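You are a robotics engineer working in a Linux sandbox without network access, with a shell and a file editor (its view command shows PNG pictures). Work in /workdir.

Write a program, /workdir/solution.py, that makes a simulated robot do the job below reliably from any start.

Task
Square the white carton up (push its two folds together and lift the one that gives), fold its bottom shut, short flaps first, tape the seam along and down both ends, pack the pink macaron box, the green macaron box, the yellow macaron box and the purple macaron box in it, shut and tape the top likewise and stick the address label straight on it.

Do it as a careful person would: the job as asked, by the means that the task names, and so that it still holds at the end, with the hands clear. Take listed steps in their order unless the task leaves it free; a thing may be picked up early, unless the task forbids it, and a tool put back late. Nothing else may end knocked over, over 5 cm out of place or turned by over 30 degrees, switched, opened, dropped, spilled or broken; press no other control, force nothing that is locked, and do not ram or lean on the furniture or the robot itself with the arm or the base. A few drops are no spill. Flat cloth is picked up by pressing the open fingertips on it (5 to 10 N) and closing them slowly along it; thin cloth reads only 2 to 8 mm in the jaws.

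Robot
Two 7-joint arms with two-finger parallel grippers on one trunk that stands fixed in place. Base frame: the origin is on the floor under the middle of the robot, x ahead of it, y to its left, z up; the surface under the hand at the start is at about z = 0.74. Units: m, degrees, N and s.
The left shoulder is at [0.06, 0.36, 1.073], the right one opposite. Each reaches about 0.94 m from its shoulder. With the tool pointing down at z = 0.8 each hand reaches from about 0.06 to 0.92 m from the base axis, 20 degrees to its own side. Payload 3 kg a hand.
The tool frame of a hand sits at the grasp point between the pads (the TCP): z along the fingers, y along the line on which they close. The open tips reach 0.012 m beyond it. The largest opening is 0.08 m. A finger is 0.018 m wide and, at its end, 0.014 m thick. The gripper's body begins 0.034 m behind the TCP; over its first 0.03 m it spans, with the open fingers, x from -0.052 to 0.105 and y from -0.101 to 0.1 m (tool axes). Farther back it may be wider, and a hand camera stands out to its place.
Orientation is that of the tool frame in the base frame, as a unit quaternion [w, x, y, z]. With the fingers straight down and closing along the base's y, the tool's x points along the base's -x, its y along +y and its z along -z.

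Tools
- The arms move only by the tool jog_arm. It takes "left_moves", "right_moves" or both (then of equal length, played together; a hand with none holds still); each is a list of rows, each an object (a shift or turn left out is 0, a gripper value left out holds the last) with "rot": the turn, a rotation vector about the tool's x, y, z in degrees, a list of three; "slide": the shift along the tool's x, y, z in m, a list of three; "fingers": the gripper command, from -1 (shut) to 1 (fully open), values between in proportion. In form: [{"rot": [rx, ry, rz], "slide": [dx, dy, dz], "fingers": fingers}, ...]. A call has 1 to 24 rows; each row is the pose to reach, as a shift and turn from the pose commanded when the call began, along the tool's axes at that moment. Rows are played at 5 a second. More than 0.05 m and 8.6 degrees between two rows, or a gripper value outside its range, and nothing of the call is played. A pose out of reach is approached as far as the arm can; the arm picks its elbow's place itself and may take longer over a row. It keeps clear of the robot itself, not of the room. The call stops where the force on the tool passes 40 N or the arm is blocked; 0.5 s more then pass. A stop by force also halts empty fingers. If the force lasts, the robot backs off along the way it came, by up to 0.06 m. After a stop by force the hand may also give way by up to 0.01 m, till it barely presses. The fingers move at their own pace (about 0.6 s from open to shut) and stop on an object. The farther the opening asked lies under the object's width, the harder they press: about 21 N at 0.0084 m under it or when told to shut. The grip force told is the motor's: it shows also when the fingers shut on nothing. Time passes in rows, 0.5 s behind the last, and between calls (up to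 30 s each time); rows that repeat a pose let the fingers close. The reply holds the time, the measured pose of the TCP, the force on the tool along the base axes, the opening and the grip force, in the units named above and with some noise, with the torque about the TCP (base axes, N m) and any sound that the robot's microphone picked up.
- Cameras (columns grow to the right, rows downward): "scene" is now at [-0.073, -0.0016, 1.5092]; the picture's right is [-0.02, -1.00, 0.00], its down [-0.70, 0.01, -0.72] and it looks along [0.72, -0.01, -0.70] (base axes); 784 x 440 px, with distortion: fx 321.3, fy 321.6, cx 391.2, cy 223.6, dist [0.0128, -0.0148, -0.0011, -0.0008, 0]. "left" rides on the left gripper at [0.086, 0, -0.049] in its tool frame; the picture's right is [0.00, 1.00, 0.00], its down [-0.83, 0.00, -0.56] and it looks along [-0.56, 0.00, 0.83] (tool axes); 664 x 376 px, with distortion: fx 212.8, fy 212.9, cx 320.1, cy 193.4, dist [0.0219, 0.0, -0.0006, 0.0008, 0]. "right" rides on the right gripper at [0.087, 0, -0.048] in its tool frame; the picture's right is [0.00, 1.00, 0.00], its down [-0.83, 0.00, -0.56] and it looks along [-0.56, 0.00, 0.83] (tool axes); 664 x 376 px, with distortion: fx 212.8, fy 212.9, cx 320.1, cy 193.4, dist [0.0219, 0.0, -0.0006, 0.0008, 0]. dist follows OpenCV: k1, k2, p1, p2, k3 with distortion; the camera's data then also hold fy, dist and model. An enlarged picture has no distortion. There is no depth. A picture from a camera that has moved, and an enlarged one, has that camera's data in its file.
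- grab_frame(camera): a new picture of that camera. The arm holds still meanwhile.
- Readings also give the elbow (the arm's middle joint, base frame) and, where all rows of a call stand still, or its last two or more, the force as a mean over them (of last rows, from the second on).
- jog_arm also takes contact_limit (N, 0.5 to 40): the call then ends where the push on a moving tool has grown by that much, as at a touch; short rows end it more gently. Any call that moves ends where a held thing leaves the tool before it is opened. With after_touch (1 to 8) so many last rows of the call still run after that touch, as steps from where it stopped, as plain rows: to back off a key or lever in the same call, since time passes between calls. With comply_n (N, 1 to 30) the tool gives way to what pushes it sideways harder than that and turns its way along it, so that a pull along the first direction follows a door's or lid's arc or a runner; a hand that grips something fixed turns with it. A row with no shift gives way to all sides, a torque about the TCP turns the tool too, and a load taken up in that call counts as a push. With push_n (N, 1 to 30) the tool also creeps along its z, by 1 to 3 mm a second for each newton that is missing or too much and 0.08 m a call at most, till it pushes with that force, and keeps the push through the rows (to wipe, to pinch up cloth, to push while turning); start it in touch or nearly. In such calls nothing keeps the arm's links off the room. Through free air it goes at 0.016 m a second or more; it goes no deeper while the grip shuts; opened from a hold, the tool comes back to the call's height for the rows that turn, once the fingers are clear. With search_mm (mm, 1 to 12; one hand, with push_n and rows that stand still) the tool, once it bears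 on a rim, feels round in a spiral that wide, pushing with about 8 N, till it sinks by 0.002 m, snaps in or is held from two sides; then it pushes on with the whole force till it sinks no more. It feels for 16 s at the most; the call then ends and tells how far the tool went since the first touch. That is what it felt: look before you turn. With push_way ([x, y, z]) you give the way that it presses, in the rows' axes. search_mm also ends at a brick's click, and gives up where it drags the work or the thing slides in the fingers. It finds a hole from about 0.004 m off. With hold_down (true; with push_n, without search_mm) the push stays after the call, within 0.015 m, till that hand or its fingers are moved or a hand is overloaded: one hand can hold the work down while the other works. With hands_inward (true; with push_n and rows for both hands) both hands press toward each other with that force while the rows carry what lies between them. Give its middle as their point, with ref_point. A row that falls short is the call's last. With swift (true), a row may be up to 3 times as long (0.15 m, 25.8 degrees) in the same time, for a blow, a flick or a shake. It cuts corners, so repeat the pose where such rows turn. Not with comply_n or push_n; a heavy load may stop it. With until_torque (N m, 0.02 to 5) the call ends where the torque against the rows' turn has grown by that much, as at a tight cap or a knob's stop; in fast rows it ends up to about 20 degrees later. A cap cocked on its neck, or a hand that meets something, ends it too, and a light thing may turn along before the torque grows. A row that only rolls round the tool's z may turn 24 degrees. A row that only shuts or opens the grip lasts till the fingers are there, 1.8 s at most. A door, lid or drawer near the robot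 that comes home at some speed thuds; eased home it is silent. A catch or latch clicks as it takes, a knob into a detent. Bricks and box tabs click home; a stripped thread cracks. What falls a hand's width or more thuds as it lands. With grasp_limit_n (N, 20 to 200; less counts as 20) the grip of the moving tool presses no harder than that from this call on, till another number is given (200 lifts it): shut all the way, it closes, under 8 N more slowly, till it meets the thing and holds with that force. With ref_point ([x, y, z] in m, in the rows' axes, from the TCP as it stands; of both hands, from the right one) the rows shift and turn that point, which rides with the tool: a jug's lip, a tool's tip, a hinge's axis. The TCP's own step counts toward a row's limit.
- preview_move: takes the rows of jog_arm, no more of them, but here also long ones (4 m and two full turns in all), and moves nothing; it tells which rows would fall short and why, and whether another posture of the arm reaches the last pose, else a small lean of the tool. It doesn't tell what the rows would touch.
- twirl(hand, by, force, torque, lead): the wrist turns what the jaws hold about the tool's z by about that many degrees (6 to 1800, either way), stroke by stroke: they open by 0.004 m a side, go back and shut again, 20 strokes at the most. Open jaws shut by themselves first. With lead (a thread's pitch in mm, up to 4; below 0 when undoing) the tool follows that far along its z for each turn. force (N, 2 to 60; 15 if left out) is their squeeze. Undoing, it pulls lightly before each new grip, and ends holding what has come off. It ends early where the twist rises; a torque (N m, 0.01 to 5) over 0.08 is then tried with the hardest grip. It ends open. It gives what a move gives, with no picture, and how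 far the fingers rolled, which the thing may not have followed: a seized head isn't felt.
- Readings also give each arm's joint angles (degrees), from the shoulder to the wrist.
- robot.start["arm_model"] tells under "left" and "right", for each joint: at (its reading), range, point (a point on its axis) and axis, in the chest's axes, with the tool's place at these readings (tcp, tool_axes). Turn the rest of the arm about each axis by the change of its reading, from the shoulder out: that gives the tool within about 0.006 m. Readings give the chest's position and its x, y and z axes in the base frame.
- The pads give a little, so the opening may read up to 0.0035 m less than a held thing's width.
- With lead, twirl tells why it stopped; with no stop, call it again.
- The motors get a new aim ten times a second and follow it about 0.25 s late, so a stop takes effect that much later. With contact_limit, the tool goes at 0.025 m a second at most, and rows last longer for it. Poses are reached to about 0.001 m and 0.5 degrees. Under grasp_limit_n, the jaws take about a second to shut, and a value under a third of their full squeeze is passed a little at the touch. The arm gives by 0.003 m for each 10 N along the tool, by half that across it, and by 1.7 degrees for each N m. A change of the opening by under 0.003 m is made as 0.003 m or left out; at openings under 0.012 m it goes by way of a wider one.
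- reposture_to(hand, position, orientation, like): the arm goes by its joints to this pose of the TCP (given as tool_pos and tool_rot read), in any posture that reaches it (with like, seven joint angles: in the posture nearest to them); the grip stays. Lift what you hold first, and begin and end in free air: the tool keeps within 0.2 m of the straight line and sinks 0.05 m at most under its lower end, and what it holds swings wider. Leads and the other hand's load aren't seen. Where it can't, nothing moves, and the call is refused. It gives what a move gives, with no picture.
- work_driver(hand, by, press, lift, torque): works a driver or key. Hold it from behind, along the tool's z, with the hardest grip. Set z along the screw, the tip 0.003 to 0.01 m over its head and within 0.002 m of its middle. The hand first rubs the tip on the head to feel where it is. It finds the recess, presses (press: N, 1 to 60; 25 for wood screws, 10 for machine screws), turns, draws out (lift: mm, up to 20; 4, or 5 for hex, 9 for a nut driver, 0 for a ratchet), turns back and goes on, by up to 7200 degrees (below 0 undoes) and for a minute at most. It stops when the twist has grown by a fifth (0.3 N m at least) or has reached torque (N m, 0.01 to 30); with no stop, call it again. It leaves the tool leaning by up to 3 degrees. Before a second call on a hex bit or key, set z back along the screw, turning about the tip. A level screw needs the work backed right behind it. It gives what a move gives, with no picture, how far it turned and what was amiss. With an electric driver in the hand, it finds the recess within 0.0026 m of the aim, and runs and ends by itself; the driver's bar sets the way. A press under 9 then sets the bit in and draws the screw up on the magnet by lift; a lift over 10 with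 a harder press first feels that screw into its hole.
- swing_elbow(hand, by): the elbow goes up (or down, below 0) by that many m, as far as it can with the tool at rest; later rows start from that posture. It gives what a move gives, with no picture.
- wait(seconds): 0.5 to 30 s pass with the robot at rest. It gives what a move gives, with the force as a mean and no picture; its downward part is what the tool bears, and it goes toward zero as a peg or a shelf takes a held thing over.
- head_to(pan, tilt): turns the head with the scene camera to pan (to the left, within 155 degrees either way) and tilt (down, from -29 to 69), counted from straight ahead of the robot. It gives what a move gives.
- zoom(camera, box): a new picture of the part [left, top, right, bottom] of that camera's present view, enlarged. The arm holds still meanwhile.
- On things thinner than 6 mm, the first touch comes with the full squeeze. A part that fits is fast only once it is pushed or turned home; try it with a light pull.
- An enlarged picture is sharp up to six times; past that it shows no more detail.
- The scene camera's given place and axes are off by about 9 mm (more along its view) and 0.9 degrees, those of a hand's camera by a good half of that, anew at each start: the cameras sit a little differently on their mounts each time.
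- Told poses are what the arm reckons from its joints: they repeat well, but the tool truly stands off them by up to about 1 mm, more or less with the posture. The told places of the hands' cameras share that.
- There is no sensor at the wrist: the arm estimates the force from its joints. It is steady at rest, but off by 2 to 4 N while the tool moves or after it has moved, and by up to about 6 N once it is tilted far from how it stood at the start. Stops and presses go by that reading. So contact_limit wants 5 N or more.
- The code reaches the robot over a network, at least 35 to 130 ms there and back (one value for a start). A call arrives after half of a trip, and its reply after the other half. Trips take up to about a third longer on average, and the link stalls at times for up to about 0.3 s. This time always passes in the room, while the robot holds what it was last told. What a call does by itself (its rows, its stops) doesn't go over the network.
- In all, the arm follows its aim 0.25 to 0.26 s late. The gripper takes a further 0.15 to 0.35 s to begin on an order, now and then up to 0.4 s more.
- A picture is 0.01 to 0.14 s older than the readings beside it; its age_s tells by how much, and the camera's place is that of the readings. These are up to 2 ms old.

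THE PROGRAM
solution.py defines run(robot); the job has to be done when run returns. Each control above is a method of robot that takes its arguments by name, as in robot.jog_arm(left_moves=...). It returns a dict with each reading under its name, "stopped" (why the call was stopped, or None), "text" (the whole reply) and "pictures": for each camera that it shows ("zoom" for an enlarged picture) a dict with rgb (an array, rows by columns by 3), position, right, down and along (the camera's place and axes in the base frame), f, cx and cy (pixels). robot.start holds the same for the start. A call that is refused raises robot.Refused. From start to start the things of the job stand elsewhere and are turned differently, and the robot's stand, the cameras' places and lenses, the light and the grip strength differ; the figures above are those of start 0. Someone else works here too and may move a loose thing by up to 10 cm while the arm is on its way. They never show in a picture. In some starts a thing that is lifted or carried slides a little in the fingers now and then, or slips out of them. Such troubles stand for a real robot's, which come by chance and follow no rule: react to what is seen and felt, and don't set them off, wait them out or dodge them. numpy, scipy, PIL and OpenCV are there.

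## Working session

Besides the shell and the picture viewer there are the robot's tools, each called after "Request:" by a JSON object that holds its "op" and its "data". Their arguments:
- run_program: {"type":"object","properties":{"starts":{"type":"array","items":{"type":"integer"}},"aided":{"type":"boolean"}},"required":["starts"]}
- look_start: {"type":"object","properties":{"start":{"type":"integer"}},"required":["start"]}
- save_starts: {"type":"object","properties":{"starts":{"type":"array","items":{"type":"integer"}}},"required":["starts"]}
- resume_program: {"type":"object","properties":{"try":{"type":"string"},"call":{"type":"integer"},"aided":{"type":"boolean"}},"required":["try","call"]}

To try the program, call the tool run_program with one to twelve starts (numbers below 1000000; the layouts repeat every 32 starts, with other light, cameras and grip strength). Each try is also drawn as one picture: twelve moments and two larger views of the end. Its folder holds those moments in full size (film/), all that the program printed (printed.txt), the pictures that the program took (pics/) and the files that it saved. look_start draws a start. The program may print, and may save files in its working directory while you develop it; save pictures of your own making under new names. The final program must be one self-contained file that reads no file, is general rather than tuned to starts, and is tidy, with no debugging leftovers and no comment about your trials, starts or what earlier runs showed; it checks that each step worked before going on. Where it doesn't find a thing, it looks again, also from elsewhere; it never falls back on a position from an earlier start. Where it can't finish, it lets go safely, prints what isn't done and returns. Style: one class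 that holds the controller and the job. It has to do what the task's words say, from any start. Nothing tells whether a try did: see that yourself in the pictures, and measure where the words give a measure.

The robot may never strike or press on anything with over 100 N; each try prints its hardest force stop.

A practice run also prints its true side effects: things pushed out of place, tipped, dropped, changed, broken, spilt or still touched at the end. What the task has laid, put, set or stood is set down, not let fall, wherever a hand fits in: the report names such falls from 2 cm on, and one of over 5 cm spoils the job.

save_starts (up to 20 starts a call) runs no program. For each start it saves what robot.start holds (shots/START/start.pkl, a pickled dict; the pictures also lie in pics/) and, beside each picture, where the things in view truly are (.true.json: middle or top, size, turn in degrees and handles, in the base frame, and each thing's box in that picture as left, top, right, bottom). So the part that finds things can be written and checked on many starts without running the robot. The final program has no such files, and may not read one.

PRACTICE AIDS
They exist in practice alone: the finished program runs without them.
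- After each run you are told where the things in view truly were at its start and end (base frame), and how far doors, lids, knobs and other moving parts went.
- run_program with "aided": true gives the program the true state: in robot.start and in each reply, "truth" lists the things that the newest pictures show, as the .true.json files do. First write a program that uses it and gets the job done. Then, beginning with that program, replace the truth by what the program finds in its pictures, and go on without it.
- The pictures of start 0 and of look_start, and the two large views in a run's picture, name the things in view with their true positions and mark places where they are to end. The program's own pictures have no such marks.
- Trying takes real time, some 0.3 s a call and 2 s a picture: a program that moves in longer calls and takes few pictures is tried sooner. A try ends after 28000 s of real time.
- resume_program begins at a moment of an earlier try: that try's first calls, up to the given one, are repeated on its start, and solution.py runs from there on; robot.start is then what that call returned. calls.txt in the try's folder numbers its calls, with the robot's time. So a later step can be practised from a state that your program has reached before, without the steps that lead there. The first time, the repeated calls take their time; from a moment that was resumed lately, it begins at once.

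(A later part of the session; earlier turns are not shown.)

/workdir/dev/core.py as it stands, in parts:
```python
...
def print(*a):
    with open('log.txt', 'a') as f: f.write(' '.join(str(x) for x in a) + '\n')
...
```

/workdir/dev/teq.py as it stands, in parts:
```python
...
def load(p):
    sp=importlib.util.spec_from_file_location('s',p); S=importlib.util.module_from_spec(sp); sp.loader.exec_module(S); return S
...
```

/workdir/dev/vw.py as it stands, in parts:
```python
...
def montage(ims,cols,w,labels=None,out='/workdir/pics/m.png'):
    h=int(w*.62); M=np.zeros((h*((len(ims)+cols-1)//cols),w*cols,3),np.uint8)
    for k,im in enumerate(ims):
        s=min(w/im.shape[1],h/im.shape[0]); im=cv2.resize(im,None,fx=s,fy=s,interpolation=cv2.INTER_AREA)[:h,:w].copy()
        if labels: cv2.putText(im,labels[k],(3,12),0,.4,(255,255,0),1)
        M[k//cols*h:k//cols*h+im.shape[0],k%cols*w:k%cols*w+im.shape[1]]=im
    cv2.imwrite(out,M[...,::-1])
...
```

```bash
cd /workdir/dev; cat dbg.py; cat x7.py; cat off.py; cat mk.py
```

```text
# ======================================================================= development only
import inspect, os, pickle, time, traceback
np.set_printoptions(precision=4, suppress=True, linewidth=200)
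T0 = time.time()
EDGES = [.5, .45, .4, .5, .5, .5, .45, .45, .45, .4, .45, .45, .4, .5, .4, .45, .5, .5, .45, .5, .35, .45, .45, .45, .45, .5, .5, .45, .5, .55, .45, .45]
BACKS = [.976, .896, .804, .944, .892, .98, .9, .916, .92, .844, .82, .896, .852, .944, .84, .876, .918, .988, .846, .948, .746, .846, .9, .9, .936, .9, .948, .916, .952, 1.0, .852, .908]
NAMES = dict({b: b + ' macaron box' for b in BOXES}, gun='red tape gun', label='address label')
def log(*a):
    with open('log.txt', 'a') as f: f.write(' '.join(str(x) for x in a) + '\n')
def start_no(): return int(re.search(r'_start(\d+)', os.getcwd()).group(1))
def block(c, half, z0, z1):
    return np.array([c + vec(i * half[0], j * half[1], z) for i in (-1, 1) for j in (-1, 1) for z in (z0, z1)])
SIDES = [-.59, -.54, -.59, -.59, -.54, -.59, -.59, -.64, -.69, -.69, -.54, -.69, -.59, -.57, -.64, -.585, -.534, -.538, -.538, -.69, -.642, -.538, -.538, -.59, -.59, -.69, -.59, -.638, -.59, -.69, -.542, -.638]
class Logged(Packer):
    def __init__(s, robot):
        s.n = 0; s.truth = {}; s.fresh = {}; s.np = 0; s.stage = ''
        s.note(robot.start)
        if RESUME:
            robot.start.setdefault('pictures', {})
        super().__init__(robot)
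        if RESUME:
            s.__dict__.update(pickle.loads(RESUME[start_no()]))
            for c, m in s.mounts.items(): m.setdefault('cast', vec(.03, -.07))
            log('resumed at', s.stage, s.n)
    def note(s, rep):
        if rep.get('truth'): s.fresh = {t['name']: t for t in rep['truth']}; s.truth.update(s.fresh)
    def where(s):
        st = [f'{f.function}:{f.lineno}' for f in inspect.stack(0)[2:9] if f.function not in ('move', 'move_one', 'move_both', 'call', 'set_fingers', 'run', 'go', 'picture', '<listcomp>', 'views_of')]
        return '<'.join(st[:2])
    def call(s, control, **k):
        s.n += 1
        rep = super().call(control, **k); s.note(rep)
        if control not in ('zoom', 'grab_frame'):
            open('full.txt', 'a').write('#%d %s\n%s\n' % (s.n, s.where(), rep['text']))
            hands = [h for h in HANDS if h + '_moves' in k or k.get('hand') == h] or HANDS
            out = ['#%d t%.0f %s %s' % (s.n, s.readings['time'], s.where(), '' if control == 'jog_arm' else control)]
            for h in HANDS:
                F = s.force(h)
                if h in hands: out.append('%s%s F%s o%.0f' % (h[0].upper(), np.round(s.measured(h)[0] * 1000).astype(int), np.round(F).astype(int), s.opening(h) * 1000))
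                elif np.linalg.norm(F) > 6: out.append('%s F%s' % (h[0], np.round(F).astype(int)))
            if s.held and s.held['name'] == 'gun': out.append('T%s' % np.round(s.readings['right_torque'], 1)); out.append(s.gun_truth())
            out += re.findall(r'heard:.*', rep['text'])
            if rep['stopped']: out.append('STOP ' + rep['stopped'][:110]); open('stops.txt', 'a').write('#%d %s\n' % (s.n, rep['text']))
            for b in BOXES:
                t = s.fresh.get(NAMES[b])
                for h in HANDS:
                    if t and .03 < s.opening(h) < .06 and np.linalg.norm(t['centre'] - s.measured(h)[0]) < .06: out.append('%s%s t%.0f' % (b, np.round(s.measured(h)[1].T @ (t['centre'] - s.measured(h)[0]) * 1000).astype(int), t['tilt']))
            log(re.sub(r'\[ +', '[', re.sub(' +', ' ', ' '.join(out))), '|', s.ct())
        return rep
    def note_arrival(s, hand, position, axes):
        ok = super().note_arrival(hand, position, axes); lag = s.measured(hand)[0] - position
        if np.linalg.norm(lag) > .003 + .0004 * np.linalg.norm(s.force(hand)): log('  LAG', hand, np.round(lag * 1000), 'F%.0f' % np.linalg.norm(s.force(hand)), 'resync' * (s.aim[hand][0] is not position))
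        return ok
    def gun_truth(s):
        t = s.fresh.get('red tape gun')
        if not t: return ''
        p, M = s.measured(RIGHT)
        return 'g%.0f gun%s t%s' % (s.readings['right_gripper_force'], np.round((M.T @ (vec(*t['centre']) - p) - s.held['pose'][0]) * 1000).astype(int), t.get('tilt'))
    def ct(s):
        out = []
        for n, t in s.fresh.items():
            if n == 'white carton inside': out.append('in%s y%.0f' % (np.round(vec(*t.get('top', t.get('centre'))) * 1000).astype(int), t['yaw']))
            elif n.startswith('white carton ') and abs(t['now']) > 2.5: out.append(''.join(w[0] for w in n.split()[2:]) + '%.0f' % t['now'])
        return ' '.join(sorted(out))
    def picture(s, camera, points=None):
        v = super().picture(camera, points); s.np += 1
        os.makedirs('views', exist_ok=True)
        d = dict(v, tones=None, corrections=dict(s.corrections), held=s.held, rgb=cv2.imencode('.png', v['rgb'])[1], truth=dict(s.truth), fresh=dict(s.fresh), where=s.where(), stage=s.stage, n=s.n, tag=getattr(s, 'tag', ''),
                 hands={h: (*s.measured(h), s.opening(h)) for h in HANDS}, guess=(s.centre, s.yaw, s.rim), mounts=s.mounts, things=dict(s.things))
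        pickle.dump(d, open('views/%03d_%s.pkl' % (s.n, camera), 'wb'))
        return v
    KEEP = 'n truth things table_edge table_back table_side centre yaw rim held corrections mounts stage unpacked gun_home fallen'.split()
    def save(s, name):
        s.stage = name
        pickle.dump({k: getattr(s, k) for k in s.KEEP if hasattr(s, k)}, open('state_%s.pkl' % name, 'wb'))
        log('=== stage', name, 'after call', s.n, 't=%.0f wall=%.0f' % (s.readings['time'], time.time() - T0))
    def steps(s):
        def wrapped(i, f):
            def go():
                s.save(str(i))
                try: f()
                except Exception: log(traceback.format_exc()[-700:]); raise
                if i == LAST: s.save(str(i + 1))
            return go
        first = int(s.stage) if s.stage else 0
        return [(n, wrapped(i, f)) for i, (n, f) in enumerate(super().steps())][first:LAST + 1]
    def true_thing(s, name):
        T = s.truth
        if name == 'flat':
            i = T['white carton inside']; a = heading(i['yaw'])
            if 'white carton' in s.fresh: c = vec(*T['white carton']['centre']) + a * .08
            else: c = vec(*i['top']) + np.cross(Z, a) * .05 + a * .08
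            return c * [1, 1, 0], wrap(i['yaw'] + 90, 180)
        t = T[NAMES[name]]
        return vec(*t['centre']) * [1, 1, 0], wrap(t['yaw'] + 90, 180) if name == 'label' else t['yaw']
    def true_carton(s):
        T = s.fresh; i = T['white carton inside']; a = heading(i['yaw']); p = vec(*i['top']) * [1, 1, 0]
        th = [T[k]['now'] if 'back' not in k else 180 - T[k]['now'] for k in ('white carton left wall', 'white carton right wall', 'white carton back wall') if k in T]
        th = th[0] if th else 90
        m = np.cross(Z, a) * (1 if s.rim == RIM_BOTTOM_UP else -1)
        if 'white carton' in T: m = np.cross(Z, a) * np.sign(np.cross(Z, a) @ (p - T['white carton']['centre']))
        return p + .08 * (a * cos(th) + m * (sin(th) - 1)), wrap(i['yaw'] - 20, 180) + 20, th
    def err(s, name):
        try:
            if name != 'flat' and NAMES[name] not in s.fresh: return 'no truth'
            c, y = s.true_thing(name); e = s.things[name]
            return 'err %s %.0f' % (np.round((e[0] - c)[:2] * 1000).astype(int), wrap(e[1] - y, 180))
        except KeyError: return 'no truth'
    def locate(s, *a, **k):
        r = super().locate(*a, **k); s.shares = getattr(s, 'shares', [])[-3:] + [r]; return r
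    def look_for(s, name, *a):
        r = super().look_for(name, *a); flat = s.shares[-1][1]; s.shares[-1] = r
        if name in s.fallen and r[1] > .25: log('   fallen', np.round(r[0], 3), '%.2f (flat %.2f)' % (r[1], flat), s.fresh.get(NAMES[name]))
        return r
    def sight(s, name, cameras, least):
        s.tag = 'sight ' + name; old = s.things[name]; ok = super().sight(name, cameras, least)
        log('  sight', name, cameras, ok, '%.2f' % s.shares[-1][1], 'moved', np.round((s.things[name][0] - old[0])[:2] * 1000).astype(int), s.err(name)); return ok
    def scan_table(s, names):
        s.tag = 'scan'; N = list(names); super().scan_table(names); s.fresh = dict(s.truth)
        log('  scan', ' | '.join('%s %s %.0f %s' % (n, np.round(s.things[n][0][:2], 3), s.things[n][1], s.err(n)) for n in N), 'edge', s.table_edge, s.table_back, s.table_side)
    def calibrate(s, least):
        s.tag = 'calib'; ok = super().calibrate(least); log('  casts', [m['cast'].round(2).tolist() for m in s.mounts.values()])
        log('  calib', ok, (np.array(list(s.corrections.values())) * ([1000] * 3 + [1] * 3)).round(1).tolist()); return ok
    def find_carton(s, short, long):
        s.tag = 'carton %d %d' % (short, long); old = s.centre, s.yaw; ok = super().find_carton(short, long)
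        st, sh = max(s.shares[-2:], key=lambda f: f[1])
        try: c, yaw, th = s.true_carton(); e = 'err %s %.1f' % (np.round((st[:2] - c[:2]) * 1000).astype(int), wrap(st[2] - yaw, 180))
        except KeyError: e = ''
        log('  carton', ok, '%.2f' % sh, np.round(st[3:]).astype(int), 'moved', np.round((s.centre - old[0])[:2] * 1000).astype(int), round(s.yaw - old[1]), e)
        return ok
    def seen_in_fingers(s):
        s.tag = 'held ' + s.held['name']; st, sh = super().seen_in_fingers()
        log('  held', np.round(st[[2, 4]] * [1000, 1], 1), '%.2f' % sh); return st, sh
    def colour_share(s, views, colour, points):
        r = super().colour_share(views, colour, points); log('  share', colour, '%.3f' % r); return r
    def views_of(s, centre, reach, *a):
        if reach == (0.1, 0.1): s.tag = 'label in hand'
        return super().views_of(centre, reach, *a)
    def find_stripe(s, views, place, slope):
        r = super().find_stripe(views, place, slope); st, sh = s.shares[-1]; t = s.fresh.get('address label')
        log('  stripe', r, '%.2f' % sh, np.round((st[:2] - place[:2]) * 1000), t and (t['centre'], wrap(t['yaw'] + 90 - s.yaw, 180), t['tilt'])); return r
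def run(robot):
    CLASS(robot).run()

# injected drops: start -> list of (stage, function in the stack, nth matching jog call, share of its rows played first)
DROPS = {
 17: [('2', 'gun put_down', 2, .5), ('4', 'green lower_into_carton', 2, .45)],
 18: [('2', 'gun put_down', 2, .9), ('4', 'purple lower_into_carton', 2, .5)],
 19: [('6', 'gun put_down', 1, .9), ('4', 'purple lower_into_carton', 2, .75)],
 22: [('2', 'gun put_down', 2, .3), ('4', 'yellow lower_into_carton', 2, .5)],
 23: [('2', 'gun use_gun', 3, .2), ('4', 'pink lower_into_carton', 2, .5)],
 24: [('6', 'gun put_down', 2, .7), ('4', 'yellow lower_into_carton', 2, .8)],
 25: [('6', 'gun put_down', 1, .7), ('4', 'green lower_into_carton', 2, .6)],
 3: [('6', 'gun put_down', 2, .5), ('4', 'purple lower_into_carton', 2, .5)],
 6: [('6', 'gun put_down', 2, .5), ('4', 'purple lower_into_carton', 2, .7)],
}
class Exp(Logged):
    def call(s, control, **k):
        if control == 'jog_arm' and s.held:
            s.counts = getattr(s, 'counts', {}); hand = s.held['hand']; names = [f.function for f in inspect.stack(0)[1:14]]
            for d in DROPS.get(start_no() % 32, []):
                colour, f = d[1].split()
                if d[0] == s.stage and colour == s.held['name'] and f in names and hand + '_moves' in k:
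                    s.counts[d] = s.counts.get(d, 0) + 1
                    if s.counts[d] == d[2]:
                        rows = k[hand + '_moves']; rows = rows[:max(1, int(len(rows) * d[3]))]
                        log('INJECT', d); super().call('jog_arm', **{hand + '_moves': rows})
                        rep = super().call('jog_arm', **{hand + '_moves': [{'fingers': 1}] * 4})
                        return dict(rep, stopped='injected: the held thing left the tool')
        return super().call(control, **k)
"""offline perception harness"""
import sys,glob,time,pickle,os,vw
exec(''.join(open('/workdir/dev/'+f).read() for f in ('head.py','geo.py','ctl.py','see.py','find.py','job.py')))
np.set_printoptions(precision=2,suppress=True,linewidth=200)
NAMES = dict({b: b + ' macaron box' for b in BOXES}, gun='red tape gun', label='address label')
import functools
@functools.cache
def cast_of(run,camera): return colour_cast(cv2.imread(glob.glob(f'/workdir/runs/{run}/pics/'+{'scene':'003_scene','left':'006_zoom','right':'007_zoom'}[camera]+'.png')[0])[...,::-1])
def packer():
    P=Packer.__new__(Packer); P.corrections={c:np.zeros(6) for c in CAMERAS}; P.things={}; return P
def views(run,pat='*'):
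    out=[]
    for f in sorted(glob.glob(f'/workdir/runs/{run}/views/{pat}.pkl')):
        v=vw.load(f); v['tones']=tones(v['rgb'],cast_of(run,v['camera'])); out.append(v)
    return out
def true_state(v,name):
    T=v['truth']
    if name=='flat':
        a=heading(T['white carton inside']['yaw']); c=vec(*T['white carton']['centre'])+a*.08 if 'white carton' in v['fresh'] else vec(*T['white carton inside']['top'])+np.cross(Z,a)*.05+a*.08
        yaw=T['white carton inside']['yaw']
        if 'white carton back wall' in v['fresh']: d=vec(*v['fresh']['white carton back wall']['axis']); yaw=azimuth(d)+90
        return vec(c[0],c[1],wrap(yaw+90,180))
    t=T[NAMES[name]]; return vec(*t['centre'][:2],wrap(t['yaw']+90,180) if name=='label' else t['yaw'])
def overlay(P,v,solid,colour,reach=.003,k=2):
    im=cv2.resize(v['rgb'],None,fx=k,fy=k,interpolation=cv2.INTER_CUBIC); m=P.match_edges(solid,colour,v,reach)
    if m:
        px=P.project(v,on_blocks(solid,m['owners'],m['spots'])); r=P.misfits(solid,m)
        for p,w,e in zip(px,m['weights'],r): cv2.circle(im,tuple(int(x) for x in (p+.5)*k),2,(0,255,0) if w>.5 and abs(e)<.001 else (255,0,255) if w>.5 else (0,0,255),-1)
    return im
RUNS=('025_start0','025_start2','025_start7','025_start10','025_start12','025_start13','026_start1','026_start4')
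def cal(r):
    P=packer(); P.corrections=pickle.load(open('/tmp/cal_%s.pkl'%r.split('_')[1],'rb')); return P
ALL=sorted(set(x.split('/')[-2] for x in glob.glob('/workdir/runs/02[5-9]_start*/views')+glob.glob('/workdir/runs/0[3-9]*_start*/views')))
def tagged(r,*tags): return [v for v in (vw.load(f) for f in sorted(glob.glob(f'/workdir/runs/{r}/views/*.pkl'))) if any(v['tag'].startswith(t) for t in tags) and v.update(tones=tones(v['rgb'])) is None]
def true_carton(v):
    T = v['fresh']; i = T['white carton inside']; a = heading(i['yaw']); p = vec(*i['top']) * [1, 1, 0]
    th = [T[k]['now'] if 'back' not in k else 180 - T[k]['now'] for k in ('white carton left wall', 'white carton right wall', 'white carton back wall') if k in T]
    th = th[0] if th else 90
    m = np.cross(Z, a) * (1 if v['guess'][2] == RIM_BOTTOM_UP else -1)
    if 'white carton' in T: m = np.cross(Z, a) * np.sign(np.cross(Z, a) @ (p - T['white carton']['centre']))
    return vec(*(p + .08 * (a * cos(th) + m * (sin(th) - 1)))[:2], wrap(i['yaw'] - 20, 180) + 20, th)
def groups(V):
    G=[]
    for v in V:
        if G and v['n']==G[-1][-1]['n']+1: G[-1].append(v)
        else: G.append([v])
    return G
import json
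def raw(run,n,camera):
    f=glob.glob(f'/workdir/runs/{run}/pics/{n:03d}_zoom.png')[0]; j=json.load(open(f[:-3]+'json')); rgb=cv2.imread(f)[...,::-1].copy()
    return dict({k:np.array(x) if isinstance(x,list) else x for k,x in j.items()},rgb=rgb,camera=camera,tones=tones(rgb,cast_of(run,camera)))
def raw_calib(run,ns=(5,6,7,9,10,13,14,16,17),first=4):
    P=packer(); P.fallen={}; v=raw(run,first,'scene'); st,sh=P.locate(LOOKS['flat'],[v],vec(.65,0,0),(.12,.12)); print('first',st,sh)
    V=[raw(run,n,c) for n,c in zip(ns,['scene']+['left','right']*4)]
    def model(state): P.corrections=dict(zip(CAMERAS,state[3:].reshape(3,6))); return flat_solid(state)
    spread=np.concatenate([(0.05,0.05,10),np.repeat([0.007,0.7,0.004,0.4,0.004,0.4],3)])
    st,sh=P.fit(model,'white',vec(*st[:3],*np.zeros(18)),spread,V,(0.025,0.015,0.008,0.004,0.002,0.002)); print('calib',st[:3],sh,(st[3:].reshape(3,6)*([1000]*3+[1]*3)).round(1).tolist())
    return P,V,st
#!/usr/bin/env python3
"""mk.py final | mk.py CLASS [last=N] [from=TRY:STAGE] [see=file] [extra=file]"""
import sys,glob,re,py_compile
a=dict(x.split('=') for x in sys.argv[2:]); D='/workdir/dev/'
src=''.join(open(D+f).read() for f in ('head.py','geo.py','ctl.py','see.py','find.py','job.py'))
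if sys.argv[1]!='final':
    res={}
    if 'from' in a:
        t,st=a['from'].split(':')
        for f in sorted(glob.glob(f'/workdir/runs/{t}_start*/state_{st}.pkl')):
            import pickle; res[int(re.search(r'_start(\d+)',f).group(1))]=open(f,'rb').read(); print(f,'call',pickle.load(open(f,'rb'))['n'])
    src+=open(D+'dbg.py').read()+(open(D+a['extra']).read() if 'extra' in a else '')+f'\nRESUME={res!r}\nLAST={a.get("last",7)}\nCLASS={sys.argv[1]}\n'
open('/workdir/solution.py','w').write(src); py_compile.compile('/workdir/solution.py',doraise=True)
```

```bash
cd /workdir/dev; cat dry.py dry2.py dry4.py dryall.sh; ls ../runs | tail -40
```

```text
"""offline dry run: python3 dry.py file.py  -> reach errors and arm-arm clearance for each call"""
import sys
exec(open('/workdir/dev/ik.py').read())
def spheres(h,q,g):
    P,M,pts,axs=fk(h,q,True)
    S=[(0,s*(g/2+.008),.003,.011) for s in (1,-1)]+[(0,s*(g/2+.014),-.02,.013) for s in (1,-1)]
    S+=[(0,y,z,.027) for y in (-.078,-.04,0,.04,.078) for z in (-.055,-.085)]
    S+=[(-.036,0,-.055,.021),(-.036,0,-.072,.021),(.091,0,-.063,.024),(.05,0,-.08,.012)]
    S+=[(0,0,z,.046) for z in (-.135,-.17,-.21,-.235)]+[(0,s*.07,-.13,.025) for s in (1,-1)]
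    S=np.array(S); out=[np.c_[P+S[:,:3]@M.T,S[:,3]]]
    W=pts[5]+axs[5]*((P-pts[5])@axs[5]); E=pts[3]+axs[3]*((W-pts[3])@axs[3])
    out.append([np.r_[W+axs[5]*d,.055] for d in (-.04,0,.04)])
    out.append([np.r_[W+(E-W)*t,.065] for t in (.2,.4,.6,.8,1)])
    return np.vstack(out)
class Fake:
    wall=-.55; worst=[9,0,(99,0),9]
    class Refused(Exception): pass
    def __init__(s,q=None):
        s.q=q or {h:np.array(HOME[h],float) for h in (L,R)}; s.g={L:.08,R:.08}; s.t=0; s.n=0
        s.start=pickle.load(open('/workdir/shots/12/start.pkl','rb')); s.start.update(s.read())
        d=json.load(open('/workdir/shots/12/pics/000_scene.true.json')); s.start['truth']=[d[k] for k in d if isinstance(d[k],list)][0]
    def read(s):
        r={'time':s.t,'stopped':None,'text':'','pictures':{**s.start['pictures'],'zoom':s.start['pictures']['scene']}}
        for h in (L,R):
            P,M=fk(h,s.q[h]); x=Rot.from_matrix(M).as_quat()
            r.update({h+'_tool_pos':P,h+'_tool_rot':[x[3],*x[:3]],h+'_contact_force':[0,0,0],h+'_torque':[0,0,0],h+'_opening':s.g[h],h+'_gripper_force':0,h+'_joint angles':np.round(s.q[h],1),h+'_elbow':elbow(h,s.q[h])})
        return r
    def jog_arm(s,left_moves=None,right_moves=None,**k):
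        mv={h:m for h,m in ((L,left_moves),(R,right_moves)) if m}; p0={h:fk(h,s.q[h]) for h in mv}
        far={}; link=(9,); wall=(9,); worst={h:0 for h in mv}; clear=(9,); low={L:9,R:9}; lim={h:(99,0) for h in mv}; s.n+=1
        for i in range(len(next(iter(mv.values())))):
            for h in mv:
                row=mv[h][i]; p,M=p0[h]
                over=np.linalg.norm(p+M@row['slide']-.21*(M@Rot.from_rotvec(np.radians(row['rot'])).as_matrix())[:,2]-A(.06,.36 if h==L else -.36,1.073))-.796
                far[h]=max(far.get(h,-1),round(over,3))
                s.q[h],e,ea,_=follow(h,p+M@row['slide'],M@Rot.from_rotvec(np.radians(row['rot'])).as_matrix(),s.q[h])
                worst[h]=max(worst[h],e+ea/200)
                lo,hi=np.array(AM[h]['range']).T; m=np.minimum(s.q[h]-lo,hi-s.q[h]); lim[h]=min(lim[h],(round(m.min()),int(m.argmin())+1))
                if 'fingers' in row: s.g[h]=(row['fingers']+1)*.04
            a,b=spheres(L,s.q[L],s.g[L]),spheres(R,s.q[R],s.g[R])
            D=np.linalg.norm(a[:,None,:3]-b[None,:,:3],axis=2)-a[:,None,3]-b[None,:,3]
            clear=min(clear,(round(float(D.min()),3),i,*[int(x) for x in np.unravel_index(D.argmin(),D.shape)]))
            E=D.copy(); E[:24,:24]=9; link=min(link,(round(float(E.min()),3),i,*[int(x) for x in np.unravel_index(E.argmin(),E.shape)]))
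            for h,x in ((L,a),(R,b)): low[h]=min(low[h],round(float((x[4:,2]-x[4:,3]).min()),3))
            s.t+=.2; wall=min(wall,(round(float((b[:,1]-b[:,3]).min()-s.wall),3),int((b[:,1]-b[:,3]).argmin())),(round(float(elbow(R,s.q[R])[1]-.09-s.wall),3),99))
        s.t+=.6
        s.worst=[min(s.worst[0],wall[0]),max(s.worst[1],*worst.values()),min(s.worst[2],min(lim.values())),min(s.worst[3],clear[0])]
        if link[0]<float(os.environ.get('LINK',.055)): builtins.print('LINK',link,np.round(elbow(R,s.q[R])*1000))
        if max(far.values())>0: builtins.print('FAR',{h:float(f) for h,f in far.items()})
        bad=wall[0]<.012 or clear[0]<.012 or max(worst.values())>.003 or min(lim.values())[0]<6
        if bad or '-v' in sys.argv: builtins.print('   %s call %d clear %s wall %s el %s'%('!!' if bad else '  ',s.n,clear,wall,np.round(elbow(R,s.q[R])*1000).astype(int)),' '.join('%s err %.3f lim %s low %.3f q%s'%(h[0],worst[h],lim[h],low[h],np.round(s.q[h]).astype(int)) for h in mv))
        return s.read()
    def reposture_to(s,hand,position,orientation,like=None):
        o=orientation; s.q[hand],e,ea,_=ik(hand,np.array(position),Rot.from_quat([*o[1:],o[0]]).as_matrix(),like or HOME[hand],it=100)
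        builtins.print('   repost',hand,round(e,3),round(ea,1),np.round(s.q[hand])); return s.read()
    def swing_elbow(s,hand,by):
        s.q[hand]=swing(hand,s.q[hand],by)
        if '-v' in sys.argv: builtins.print('   swing',round(by,3),np.round(s.q[hand]),np.round(elbow(hand,s.q[hand])*1000))
        return s.read()
    def __getattr__(s,n): return lambda **k: s.read()
if __name__=='__main__':
    import tempfile
    src=''.join(open(f).read() for f in sys.argv[1:] if f.endswith('.py')); os.chdir(tempfile.mkdtemp('_start%s'%os.environ.get('S',12)))
    Bot.ct=lambda s,tag='':None; Bot.st=lambda s,tag='':builtins.print(tag,'#%d'%s.r.n); Bot.snap=lambda s,*a,**k:s.r.start['pictures']['scene']
    exec(src); f=Fake(); run(f); builtins.print('sim time',round(f.t))
"""offline kinematic dry run of the whole job: python3 dry2.py layout [-v]"""
import sys,tempfile
NO=int(sys.argv[1]); exec(open('/workdir/dev/dry.py').read().split("if __name__")[0])
import importlib.util
sp=importlib.util.spec_from_file_location('sol','/workdir/solution.py'); S=importlib.util.module_from_spec(sp); sp.loader.exec_module(S)
os.chdir(tempfile.mkdtemp('_start%d'%NO))
T={}
for c in ('scene','left','right'): T.update({x['name']:x for x in json.load(open(f'/workdir/shots/{NO}/pics/000_{c}.true.json'))['things']})
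T.setdefault('red tape gun',{'name':'red tape gun','centre':[.67,-.325,.77],'yaw':2}); T.setdefault('purple macaron box',{'centre':[.85,-.03,.76],'yaw':-86})
st=pickle.load(open(f'/workdir/shots/{NO}/start.pkl','rb'))
class F2(Fake):
    def read(s):
        r=Fake.read(s); r['text']='heard: rip snap'; r['chest position']=[0,0,1.073]
        for h in (L,R):
            if s.g[h]<.001: r[h+'_opening']=.022 if W[1] in '26' else .046
        return r
W=['','']
class Dry(S.Logged):
    def call(s,control,**k):
        s.n+=1; W[0]=s.where(); W[1]=s.stage; s.robot.n=s.n-1
        if os.environ.get('TRACE'): open(os.environ['TRACE'],'a').write(control+json.dumps(json.loads(json.dumps(k),parse_float=lambda x:round(float(x),5)+0.0))+'\n')
        import io,contextlib; b=io.StringIO()
        with contextlib.redirect_stdout(b): rep=S.Packer.call(s,control,**k)
        if b.getvalue(): builtins.print(s.stage,W[0],b.getvalue().strip())
        return rep
    def picture(s,*a): pass
    def views_of(s,*a): return [None]
    def eye(s,v): return np.zeros(3),np.eye(3)
    def fit(s,m,c,g,*a): return g,1
    def locate(s,look,v,g,*a): return g,1
    def note_thing(s,*a): pass
    def sight(s,n,*a): return n!='label'
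    def seen_in_fingers(s): return np.zeros(6),1
    def colour_share(s,*a): return 1
    def find_stripe(s,*a): return 0
    def measure_table(s): pass
    def measure_depth(s): pass
    def draw_box(s,n,h): d=s.plan_draw(n,h); super().draw_box(n,h); s.things[n]=s.things[n][0]+d,s.things[n][1]; builtins.print('drawn',n,d)
    def note_mount(s,*a): pass
    def survey(s):
        s.table_edge=S.EDGES[NO]; s.table_back=S.BACKS[NO]+.08*(NO==10); s.table_side=S.SIDES[NO]; s.robot.wall=S.SIDES[NO]-.012
        if not s.things: s.things={n:s.true_thing(n) for n in [*S.NAMES,'flat']}
        s.park(); S.Packer.calibrate(s,.3)
        for x, y, bearing in ((0.55, 0.38, 160), (0.68, 0.3, 100), (0.62, 0.4, 60)):
            s.move(**{hand: [(S.vec(x, y * S.SIDE[hand], 1.12),S.leaning(S.heading(bearing*S.SIDE[hand]),0),.08)] for hand in (L,R)}); s.park()
    def feel_for_carton(s,place,way,force):
        p=S.vec(*place); s.roll_tape(p); p[:2]+=.012*S.vec(*way); s.roll_tape(p); return p
    def has_moved(s,*a): return False
    def find_carton(s,*a): return True
    def box_is_inside(s,*a): return True
    def find_thing(s,n,*a):
        if n=='flat' and a: s.things[n]=s.true_thing(n)
    def packing_place(s,**k):
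        p=super().packing_place(**k); builtins.print('packing place',p,[float(round(s.room_to_grip(*s.things[n],p),3)) for n in s.unpacked],round(S.rectangle_gap(s.clutter(),p,8,(.117,.082)),3)); return p
    def bring_box_near(s,n,p): super().bring_box_near(n,p); builtins.print('relocated',n,s.things[n])
    def tape_seam(s): builtins.print('taping at',s.centre); super().tape_seam()
    def plan_slide(s):
        w=super().plan_slide(); cl=s.clutter()
        (lambda *a:0)('slide',s.things['flat'],'->',w[-1],'gap %.3f room %.3f'%(min(S.rectangle_gap(cl,*p,(.1373,.195)) for p in w),S.rectangle_gap(cl,*w[-1],(.045,.195)))); return w
f=F2({h:np.array(st[h+'_joint angles'],float) for h in (L,R)}); f.start['truth']=list(T.values())
Dry(f).run(); builtins.print('sim time',round(f.t))
"""dry run of the recoveries"""
import sys
src=open('/workdir/dev/dry2.py').read().split("Dry(f).run()")[0]; exec(src)
P=Dry(f); P.survey(); P.centre=P.work_place(S.RIM_BOTTOM_UP); P.yaw=P.work_yaw; P.stage='2'
c,y=P.things['gun']; P.gun_home=(c+S.Z*S.GUN_LEVEL,S.turn(S.Z,y))
for dy in (35,-30,100,-110):
    P.things['gun']=c+S.vec(-.03,-.03,0),y+dy; P.fallen['gun']=(0,S.turn(S.X,180)); builtins.print('flip',dy)
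    try: P.turn_gun_over()
    except RuntimeError as e: builtins.print('ERR',e)
    P.set_fingers('right',.06); P.park('right')
P.things['gun']=c,y; P.stage='4'; P.rim=S.RIM_UPRIGHT; P.centre=P.packing_place(); builtins.print('shift')
P.unpacked=['purple']; P.centre=P.packing_place(); P.things['purple']=P.on_carton(0.03,-.125),P.yaw+20; P.fallen['purple']=(0,np.eye(3)); P.pack_box('purple',-.04,16); builtins.print(P.centre)
P.unpacked=['green','yellow','purple']; P.things['purple']=P.true_thing('purple'); P.centre=P.packing_place();P.things['green']=P.on_carton(0.0,.125),P.yaw+10; P.pack_box('green',-.088,25); builtins.print(P.centre)
#!/bin/bash
cd /workdir/dev; echo $@ | tr ' ' '\n' | xargs -P2 -I{} sh -c 'python3 dry2.py {} > /tmp/dry{}.txt 2>&1'; for n in $@; do echo == $n; grep -v repost /tmp/dry$n.txt | grep -v "^The carton\|^sim time\|^packing"| uniq | cut -c1-200|head -6; done
045_start34
045_start35
045_start36
045_start37
045_start38
045_start39
045_start61
045_start80
046_start40
046_start41
046_start42
046_start43
046_start44
046_start45
046_start46
046_start47
046_start52
046_start53
046_start64
047_start195
047_start198
047_start209
047_start210
047_start211
047_start214
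047_start215
047_start216
047_start217
048_start224
048_start225
048_start226
048_start228
048_start236
048_start240
048_start244
048_start250
048_start251
048_start252
048_start254
048_start255
```

```bash
cd /workdir/runs; grep -H "fallen\|INJECT" 0{39,40,44,45,46,47}_start*/log.txt | grep -i "gun" | cut -c1-260 | awk -F: '!s[$1 substr($0,index($0,"centre"),40)]++' | head -50; cat ../dev/vw.py ../dev/pv.py; cat ../dev/t47.py ../dev/t48.py
```

```text
040_start33/log.txt:INJECT ('6', 'red use_gun', 3, 0.5)
047_start195/log.txt:INJECT ('6', 'gun put_down', 2, 0.5)
047_start195/log.txt:   fallen [  0.678  -0.265 -13.404] 0.99 (flat 0.99) {'name': 'red tape gun', 'centre': [0.677, -0.262, 0.769], 'size': [0.307, 0.125, 0.058], 'yaw': -13.0, 'tilt': 0, 'foot_top_z': [0.74, 0.798], 'handles': [[0.582, -0.258, 0.769]]}
047_start195/log.txt:   fallen [ 0.715 -0.252  0.79 ] 0.96 (flat 0.96) {'name': 'red tape gun', 'centre': [0.714, -0.249, 0.769], 'size': [0.307, 0.125, 0.058], 'yaw': 1.0, 'tilt': 0, 'foot_top_z': [0.74, 0.798], 'handles': [[0.621, -0.269, 0.769]]}
047_start198/log.txt:INJECT ('6', 'gun put_down', 2, 0.5)
047_start198/log.txt:   fallen [  0.665  -0.328   2.261   0.      0.    180.   ] 0.35 (flat 0.35) {'name': 'red tape gun', 'centre': [0.666, -0.32, 0.786], 'size': [0.307, 0.125, 0.058], 'yaw': -3.0, 'tilt': 90, 'foot_top_z': [0.706, 0.865], 'handles': [[0.575
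047_start209/log.txt:INJECT ('2', 'gun put_down', 2, 0.5)
047_start209/log.txt:   fallen [  0.661  -0.27   47.125   0.      0.    180.   ] 0.62 (flat 0.62) {'name': 'red tape gun', 'centre': [0.658, -0.264, 0.767], 'size': [0.307, 0.125, 0.058], 'yaw': 51.0, 'tilt': 176, 'foot_top_z': [0.727, 0.808], 'handles': [[0.5
047_start209/log.txt:   fallen [ 0.672 -0.183  2.191] 0.94 (flat 0.94) {'name': 'red tape gun', 'centre': [0.671, -0.181, 0.769], 'size': [0.307, 0.125, 0.058], 'yaw': 3.0, 'tilt': 0, 'foot_top_z': [0.74, 0.798], 'handles': [[0.578, -0.203, 0.769]]}
047_start209/log.txt:   fallen [ 0.673 -0.182  3.262] 0.97 (flat 0.97) {'name': 'red tape gun', 'centre': [0.672, -0.181, 0.769], 'size': [0.307, 0.125, 0.058], 'yaw': 3.0, 'tilt': 0, 'foot_top_z': [0.74, 0.798], 'handles': [[0.58, -0.204, 0.769]]}
047_start209/log.txt:   fallen [ 0.674 -0.181  2.453] 0.96 (flat 0.96) {'name': 'red tape gun', 'centre': [0.673, -0.18, 0.769], 'size': [0.307, 0.125, 0.058], 'yaw': 3.0, 'tilt': 0, 'foot_top_z': [0.74, 0.798], 'handles': [[0.581, -0.202, 0.769]]}
047_start210/log.txt:INJECT ('2', 'gun put_down', 2, 0.9)
047_start210/log.txt:   fallen [  0.659  -0.28  -16.735] 0.40 (flat 0.33) {'name': 'red tape gun', 'centre': [0.654, -0.307, 0.782], 'size': [0.307, 0.125, 0.058], 'yaw': -17.0, 'tilt': 149, 'foot_top_z': [0.715, 0.849], 'handles': [[0.569, -0.266, 0.767]]}
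047_start214/log.txt:INJECT ('2', 'gun put_down', 2, 0.3)
047_start214/log.txt:   fallen [ 0.674 -0.216 11.379] 0.92 (flat 0.92) {'name': 'red tape gun', 'centre': [0.67, -0.215, 0.769], 'size': [0.307, 0.125, 0.058], 'yaw': 11.0, 'tilt': 0, 'foot_top_z': [0.74, 0.798], 'handles': [[0.581, -0.249, 0.769]]}
047_start214/log.txt:   fallen [ 0.671 -0.215 11.211] 0.93 (flat 0.93) {'name': 'red tape gun', 'centre': [0.669, -0.214, 0.769], 'size': [0.307, 0.125, 0.058], 'yaw': 11.0, 'tilt': 0, 'foot_top_z': [0.74, 0.798], 'handles': [[0.581, -0.249, 0.769]]}
047_start214/log.txt:   fallen [ 0.674 -0.216 11.442] 0.93 (flat 0.93) {'name': 'red tape gun', 'centre': [0.67, -0.214, 0.769], 'size': [0.307, 0.125, 0.058], 'yaw': 11.0, 'tilt': 0, 'foot_top_z': [0.74, 0.798], 'handles': [[0.581, -0.249, 0.769]]}
047_start215/log.txt:INJECT ('2', 'gun use_gun', 3, 0.2)
047_start215/log.txt:   fallen [  0.626  -0.15  -14.788   0.      0.    180.   ] 0.46 (flat 0.46) {'name': 'red tape gun', 'centre': [0.627, -0.141, 0.789], 'size': [0.307, 0.125, 0.058], 'yaw': -15.0, 'tilt': 90, 'foot_top_z': [0.676, 0.903], 'handles': [[0.5
047_start217/log.txt:INJECT ('6', 'gun put_down', 1, 0.7)
047_start217/log.txt:   fallen [  0.645  -0.147  -2.707   0.      0.    180.   ] 0.79 (flat 0.79) {'name': 'red tape gun', 'centre': [0.643, -0.146, 0.768], 'size': [0.307, 0.125, 0.058], 'yaw': -3.0, 'tilt': 177, 'foot_top_z': [0.729, 0.806], 'handles': [[0.5
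#!/usr/bin/env python3
"""vw.py cols width glob... -> pics/m.png montage of views"""
import sys,glob,pickle,cv2,numpy as np,os
def load(f):
    d=pickle.load(open(f,'rb')); d['rgb']=cv2.imdecode(d['rgb'],1); d['file']=f; return d
def montage(ims,cols,w,labels=None,out='/workdir/pics/m.png'):
    h=int(w*.62); M=np.zeros((h*((len(ims)+cols-1)//cols),w*cols,3),np.uint8)
    for k,im in enumerate(ims):
        s=min(w/im.shape[1],h/im.shape[0]); im=cv2.resize(im,None,fx=s,fy=s,interpolation=cv2.INTER_AREA)[:h,:w].copy()
        if labels: cv2.putText(im,labels[k],(3,12),0,.4,(255,255,0),1)
        M[k//cols*h:k//cols*h+im.shape[0],k%cols*w:k%cols*w+im.shape[1]]=im
    cv2.imwrite(out,M[...,::-1])
if __name__=='__main__':
    fs=[f for g in sys.argv[3:] for f in sorted(glob.glob('/workdir/runs/'+g.replace(':','/views/')+'*.pkl'))]
    V=[load(f) for f in fs]
    montage([v['rgb'] for v in V],int(sys.argv[1]),int(sys.argv[2]),[v['file'].split('/')[-3][4:]+' '+os.path.basename(v['file'])[:-4]+' '+v['tag'] for v in V])
    print([(os.path.basename(v['file'])[:-4],v['rgb'].shape[:2]) for v in V][:12])
#!/usr/bin/env python3
"""pv.py cols width RUN:n,n,... -> montage of the raw pics of a run"""
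import sys,glob,cv2,vw,os
ims=[];labs=[]
for a in sys.argv[3:]:
    r,ns=a.split(':')
    for n in ns.split(','):
        for f in sorted(glob.glob(f'/workdir/runs/{r}/pics/{n.zfill(3)}*.png')): ims.append(cv2.imread(f)[...,::-1]); labs.append(r[4:]+' '+os.path.basename(f))
vw.montage(ims,int(sys.argv[1]),int(sys.argv[2]),labs)
exec(open('off.py').read())
def hue_of(rgb):
    sm=cv2.GaussianBlur(rgb.astype(np.float32),(0,0),.6)+6; return np.log(sm[...,::2]/sm[...,1:2])-np.float32(ROOM_LIGHT)
def shift(hue,n):
    c=vec(*HUES['wood']); out=[]
    for i in range(n):
        m=np.linalg.norm(hue-c,axis=2)<.12; c=np.median(hue[m],axis=0) if m.any() else c; out.append((c,m.mean()))
    return out
for n in (4,208,209,210):
    v=raw('048_start252',n,'scene'); print(n,[(c.round(2).tolist(),round(m,2)) for c,m in shift(hue_of(v['rgb']),4)])
rows=[]
for r in sorted(glob.glob('/workdir/runs/04[1-8]_start*')):
    for cam,n in (('s',5),('l',9),('r',10)):
        f=glob.glob(f'{r}/pics/{n:03d}_zoom.png')
        if not f: continue
        o=shift(hue_of(cv2.imread(f[0])[::2,::2,::-1]),5); rows.append((np.linalg.norm(o[-1][0]-HUES['wood']),r[-12:],cam,o[0][0].round(2).tolist(),round(o[0][1],2),o[-1][0].round(2).tolist(),round(o[-1][1],2)))
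print(len(rows))
for x in sorted(rows)[::-1][:12]: print('%.3f'%x[0],*x[1:])
exec(open('off.py').read())
def hue_of(rgb):
    sm=cv2.GaussianBlur(rgb.astype(np.float32),(0,0),.6)+6; return np.log(sm[...,::2]/sm[...,1:2])-np.float32(ROOM_LIGHT)
def cast(hue):
    step=.01; edges=np.arange(-.6,.6,step)
    H=cv2.GaussianBlur(np.histogram2d(*hue.reshape(-1,2).T,bins=[edges]*2)[0],(0,0),2)
    both=H*np.roll(H,np.round(-vec(*HUES['wood'])/step).astype(int),(0,1))
    return edges[list(np.unravel_index(both.argmax(),both.shape))]+step/2
np.set_printoptions(precision=2)
for r in ('041_start17','041_start21','046_start53','046_start42','045_start33','043_start26','047_start214','045_start80'):
    V=[vw.load(f) for f in sorted(glob.glob(f'/workdir/runs/{r}/views/*.pkl'))]
    for cam in CAMERAS:
        W=[v for v in V if v['camera']==cam]; C=np.array([cast(hue_of(v['rgb'][::2,::2])) for v in W]); m=np.median(C,0); d=np.linalg.norm(C-m,axis=1)
        st=cast(hue_of(cv2.imread(f'/workdir/runs/{r}/pics/000_{cam}.png')[...,::-1]))
        print(r,cam,len(W),'start',st,'first',C[0],'median',m,'dev q50 %.3f q90 %.3f'%(np.median(d),np.quantile(d,.9)))grep: 044_start*/log.txt: No such file or directory
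```

```bash
cd /workdir/dev; cat > t50.py <<'E'
import glob,vw,os,numpy as np
ims=[];labs=[]
for r in ('047_start198','047_start209','047_start210','047_start215','047_start217','047_start214'):
    V=[vw.load(f) for f in sorted(glob.glob(f'/workdir/runs/{r}/views/*.pkl'))]
    V=[v for v in V if v['tag'] in('sight gun','scan') and v['stage'] in '26']
    print(r,[(v['n'],v['camera'][0],v['tag'][:2],v['truth']['red tape gun']['tilt']) for v in V])
    W=[v for v in V if v['truth']['red tape gun']['tilt']>5][:2] or V[-2:]
    ims+=[v['rgb'] for v in W]; labs+=[f"{r[4:]} {v['n']} {v['camera']}" for v in W]
vw.montage(ims,4,400,labs)
E
python3 t50.py; ls ../runs/048_start225/pics | tail -8; ls ../runs/048_start252/pics | tail -14
```

```text
047_start198 [(112, 'r', 'si', 0), (187, 's', 'si', 0), (321, 'r', 'si', 0), (392, 's', 'si', 90), (393, 's', 'sc', 90), (394, 's', 'sc', 90), (396, 'l', 'sc', 90), (397, 'r', 'sc', 90), (399, 's', 'sc', 90), (400, 's', 'sc', 90), (402, 'l', 'sc', 90), (403, 'r', 'sc', 90), (405, 's', 'sc', 90), (406, 's', 'sc', 90), (408, 'l', 'sc', 90), (409, 'r', 'sc', 90), (412, 'r', 'si', 90), (414, 's', 'sc', 90), (415, 's', 'sc', 90), (417, 'l', 'sc', 90), (418, 'r', 'sc', 90), (420, 's', 'sc', 90), (421, 's', 'sc', 90), (423, 'l', 'sc', 90), (424, 'r', 'sc', 90), (426, 's', 'sc', 90), (427, 's', 'sc', 90), (429, 'l', 'sc', 90), (430, 'r', 'sc', 90), (434, 's', 'si', 90), (435, 's', 'sc', 90), (436, 's', 'sc', 90), (438, 'l', 'sc', 90), (439, 'r', 'sc', 90), (441, 's', 'sc', 90), (442, 's', 'sc', 90), (444, 'l', 'sc', 90), (445, 'r', 'sc', 90), (447, 's', 'sc', 90), (448, 's', 'sc', 90), (450, 'l', 'sc', 90), (451, 'r', 'sc', 90), (454, 'r', 'si', 90), (456, 's', 'sc', 90), (457, 's', 'sc', 90), (459, 'l', 'sc', 90), (460, 'r', 'sc', 90), (462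, 's', 'sc', 90), (463, 's', 'sc', 90), (465, 'l', 'sc', 90), (466, 'r', 'sc', 90), (468, 's', 'sc', 90), (469, 's', 'sc', 90), (471, 'l', 'sc', 90), (472, 'r', 'sc', 90), (476, 's', 'si', 90), (477, 's', 'sc', 90), (478, 's', 'sc', 90), (480, 'l', 'sc', 90), (481, 'r', 'sc', 90), (483, 's', 'sc', 90), (484, 's', 'sc', 90), (486, 'l', 'sc', 90), (487, 'r', 'sc', 90), (489, 's', 'sc', 90), (490, 's', 'sc', 90), (492, 'l', 'sc', 90), (493, 'r', 'sc', 90), (496, 'r', 'si', 90), (498, 's', 'sc', 90), (499, 's', 'sc', 90), (501, 'l', 'sc', 90), (502, 'r', 'sc', 90), (504, 's', 'sc', 90), (505, 's', 'sc', 90), (507, 'l', 'sc', 90), (508, 'r', 'sc', 90), (510, 's', 'sc', 90), (511, 's', 'sc', 90), (513, 'l', 'sc', 90), (514, 'r', 'sc', 90), (518, 's', 'si', 90), (519, 's', 'sc', 90), (520, 's', 'sc', 90), (522, 'l', 'sc', 90), (523, 'r', 'sc', 90), (525, 's', 'sc', 90), (526, 's', 'sc', 90), (528, 'l', 'sc', 90), (529, 'r', 'sc', 90), (531, 's', 'sc', 90), (532, 's', 'sc', 90), (534, 'l', 'sc', 90), (535, 'r', 'sc', 90), (538, 'r', 'si', 90), (540, 's', 'sc', 90), (541, 's', 'sc', 90), (543, 'l', 'sc', 90), (544, 'r', 'sc', 90), (546, 's', 'sc', 90), (547, 's', 'sc', 90), (549, 'l', 'sc', 90), (550, 'r', 'sc', 90), (552, 's', 'sc', 90), (553, 's', 'sc', 90), (555, 'l', 'sc', 90), (556, 'r', 'sc', 90), (560, 's', 'si', 90), (561, 's', 'sc', 90), (562, 's', 'sc', 90), (564, 'l', 'sc', 90), (565, 'r', 'sc', 90), (567, 's', 'sc', 90), (568, 's', 'sc', 90), (570, 'l', 'sc', 90), (571, 'r', 'sc', 90), (573, 's', 'sc', 90), (574, 's', 'sc', 90), (576, 'l', 'sc', 90), (577, 'r', 'sc', 90), (580, 'r', 'si', 90), (582, 's', 'sc', 90), (583, 's', 'sc', 90), (585, 'l', 'sc', 90), (586, 'r', 'sc', 90), (588, 's', 'sc', 90), (589, 's', 'sc', 90), (591, 'l', 'sc', 90), (592, 'r', 'sc', 90), (594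, 's', 'sc', 90), (595, 's', 'sc', 90), (597, 'l', 'sc', 90), (598, 'r', 'sc', 90), (601, 'r', 'si', 90), (603, 's', 'sc', 90), (604, 's', 'sc', 90), (606, 'l', 'sc', 90), (607, 'r', 'sc', 90), (609, 's', 'sc', 90), (610, 's', 'sc', 90), (612, 'l', 'sc', 90), (613, 'r', 'sc', 90), (615, 's', 'sc', 90), (616, 's', 'sc', 90), (618, 'l', 'sc', 90), (619, 'r', 'sc', 90)]
047_start209 [(100, 'r', 'si', 0), (173, 's', 'si', 176), (175, 'r', 'si', 176), (178, 's', 'si', 176), (180, 'r', 'si', 176), (183, 's', 'si', 176), (185, 'r', 'si', 176), (191, 's', 'si', 176), (193, 'r', 'si', 176), (196, 's', 'si', 176), (198, 'r', 'si', 176), (216, 's', 'si', 0), (218, 'r', 'si', 0), (232, 's', 'si', 0), (404, 'r', 'si', 0), (476, 's', 'si', 0)]
047_start210 [(107, 'r', 'si', 0), (179, 's', 'si', 149), (180, 's', 'sc', 149), (181, 's', 'sc', 149), (183, 'l', 'sc', 149), (184, 'r', 'sc', 149), (186, 's', 'sc', 149), (187, 's', 'sc', 149), (189, 'l', 'sc', 149), (190, 'r', 'sc', 149), (192, 's', 'sc', 149), (193, 's', 'sc', 149), (195, 'l', 'sc', 149), (196, 'r', 'sc', 149), (199, 'r', 'si', 149), (201, 's', 'sc', 149), (202, 's', 'sc', 149), (204, 'l', 'sc', 149), (205, 'r', 'sc', 149), (207, 's', 'sc', 149), (208, 's', 'sc', 149), (210, 'l', 'sc', 149), (211, 'r', 'sc', 149), (213, 's', 'sc', 149), (214, 's', 'sc', 149), (216, 'l', 'sc', 149), (217, 'r', 'sc', 149), (221, 's', 'si', 149), (222, 's', 'sc', 149), (223, 's', 'sc', 149), (225, 'l', 'sc', 149), (226, 'r', 'sc', 149), (228, 's', 'sc', 149), (229, 's', 'sc', 149), (231, 'l', 'sc', 149), (232, 'r', 'sc', 149), (234, 's', 'sc', 149), (235, 's', 'sc', 149), (237, 'l', 'sc', 149), (238, 'r', 'sc', 149), (241, 'r', 'si', 149), (243, 's', 'sc', 149), (244, 's', 'sc', 149), (246, 'l', 'sc', 149), (247, 'r', 'sc', 149), (249, 's', 'sc',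 149), (250, 's', 'sc', 149), (252, 'l', 'sc', 149), (253, 'r', 'sc', 149), (255, 's', 'sc', 149), (256, 's', 'sc', 149), (258, 'l', 'sc', 149), (259, 'r', 'sc', 149), (262, 'r', 'si', 149), (265, 's', 'si', 149), (266, 's', 'sc', 149), (267, 's', 'sc', 149), (269, 'l', 'sc', 149), (270, 'r', 'sc', 149), (272, 's', 'sc', 149), (273, 's', 'sc', 149), (275, 'l', 'sc', 149), (276, 'r', 'sc', 149), (279, 's', 'sc', 149), (280, 's', 'sc', 149), (282, 'l', 'sc', 149), (283, 'r', 'sc', 149), (286, 'r', 'si', 149), (289, 's', 'si', 149), (290, 's', 'sc', 149), (291, 's', 'sc', 149), (293, 'l', 'sc', 149), (294, 'r', 'sc', 149), (296, 's', 'sc', 149), (297, 's', 'sc', 149), (299, 'l', 'sc', 149), (300, 'r', 'sc', 149), (302, 's', 'sc', 149), (303, 's', 'sc', 149), (305, 'l', 'sc', 149), (306, 'r', 'sc', 149), (309, 'r', 'si', 149), (311, 's', 'sc', 149), (312, 's', 'sc', 149), (314, 'l', 'sc', 149), (315, 'r', 'sc', 149), (317, 's', 'sc', 149), (318, 's', 'sc', 149), (320, 'l', 'sc', 149), (321, 'r', 'sc', 149), (323, 's', 'sc', 149), (324, 's', 'sc', 149), (326, 'l', 'sc', 149), (327, 'r', 'sc', 149), (331, 's', 'si', 149), (332, 's', 'sc', 149), (333, 's', 'sc', 149), (335, 'l', 'sc', 149), (336, 'r', 'sc', 149), (338, 's', 'sc', 149), (339, 's', 'sc', 149), (341, 'l', 'sc', 149), (342, 'r', 'sc', 149), (344, 's', 'sc', 149), (345, 's', 'sc', 149), (347, 'l', 'sc', 149), (348, 'r', 'sc', 149), (351, 'r', 'si', 149)]
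047_start215 [(106, 'r', 'si', 0), (120, 's', 'si', 90), (121, 's', 'sc', 90), (122, 's', 'sc', 90), (124, 'l', 'sc', 90), (125, 'r', 'sc', 90), (127, 's', 'sc', 90), (128, 's', 'sc', 90), (130, 'l', 'sc', 90), (131, 'r', 'sc', 90), (133, 's', 'sc', 90), (134, 's', 'sc', 90), (136, 'l', 'sc', 90), (137, 'r', 'sc', 90)]
047_start217 [(99, 'r', 'si', 0), (182, 's', 'si', 0), (366, 'r', 'si', 0), (436, 's', 'si', 177), (438, 'r', 'si', 177)]
047_start214 [(98, 'r', 'si', 0), (171, 's', 'si', 0), (379, 'r', 'si', 0), (459, 's', 'si', 0)]
152_zoom.json
152_zoom.png
153_zoom.json
153_zoom.png
154_zoom.json
154_zoom.png
156_zoom.json
156_zoom.png
211_zoom.json
211_zoom.png
216_zoom.json
216_zoom.png
219_zoom.json
219_zoom.png
230_zoom.json
230_zoom.png
233_zoom.json
233_zoom.png
237_zoom.json
237_zoom.png
245_zoom.json
245_zoom.png
```

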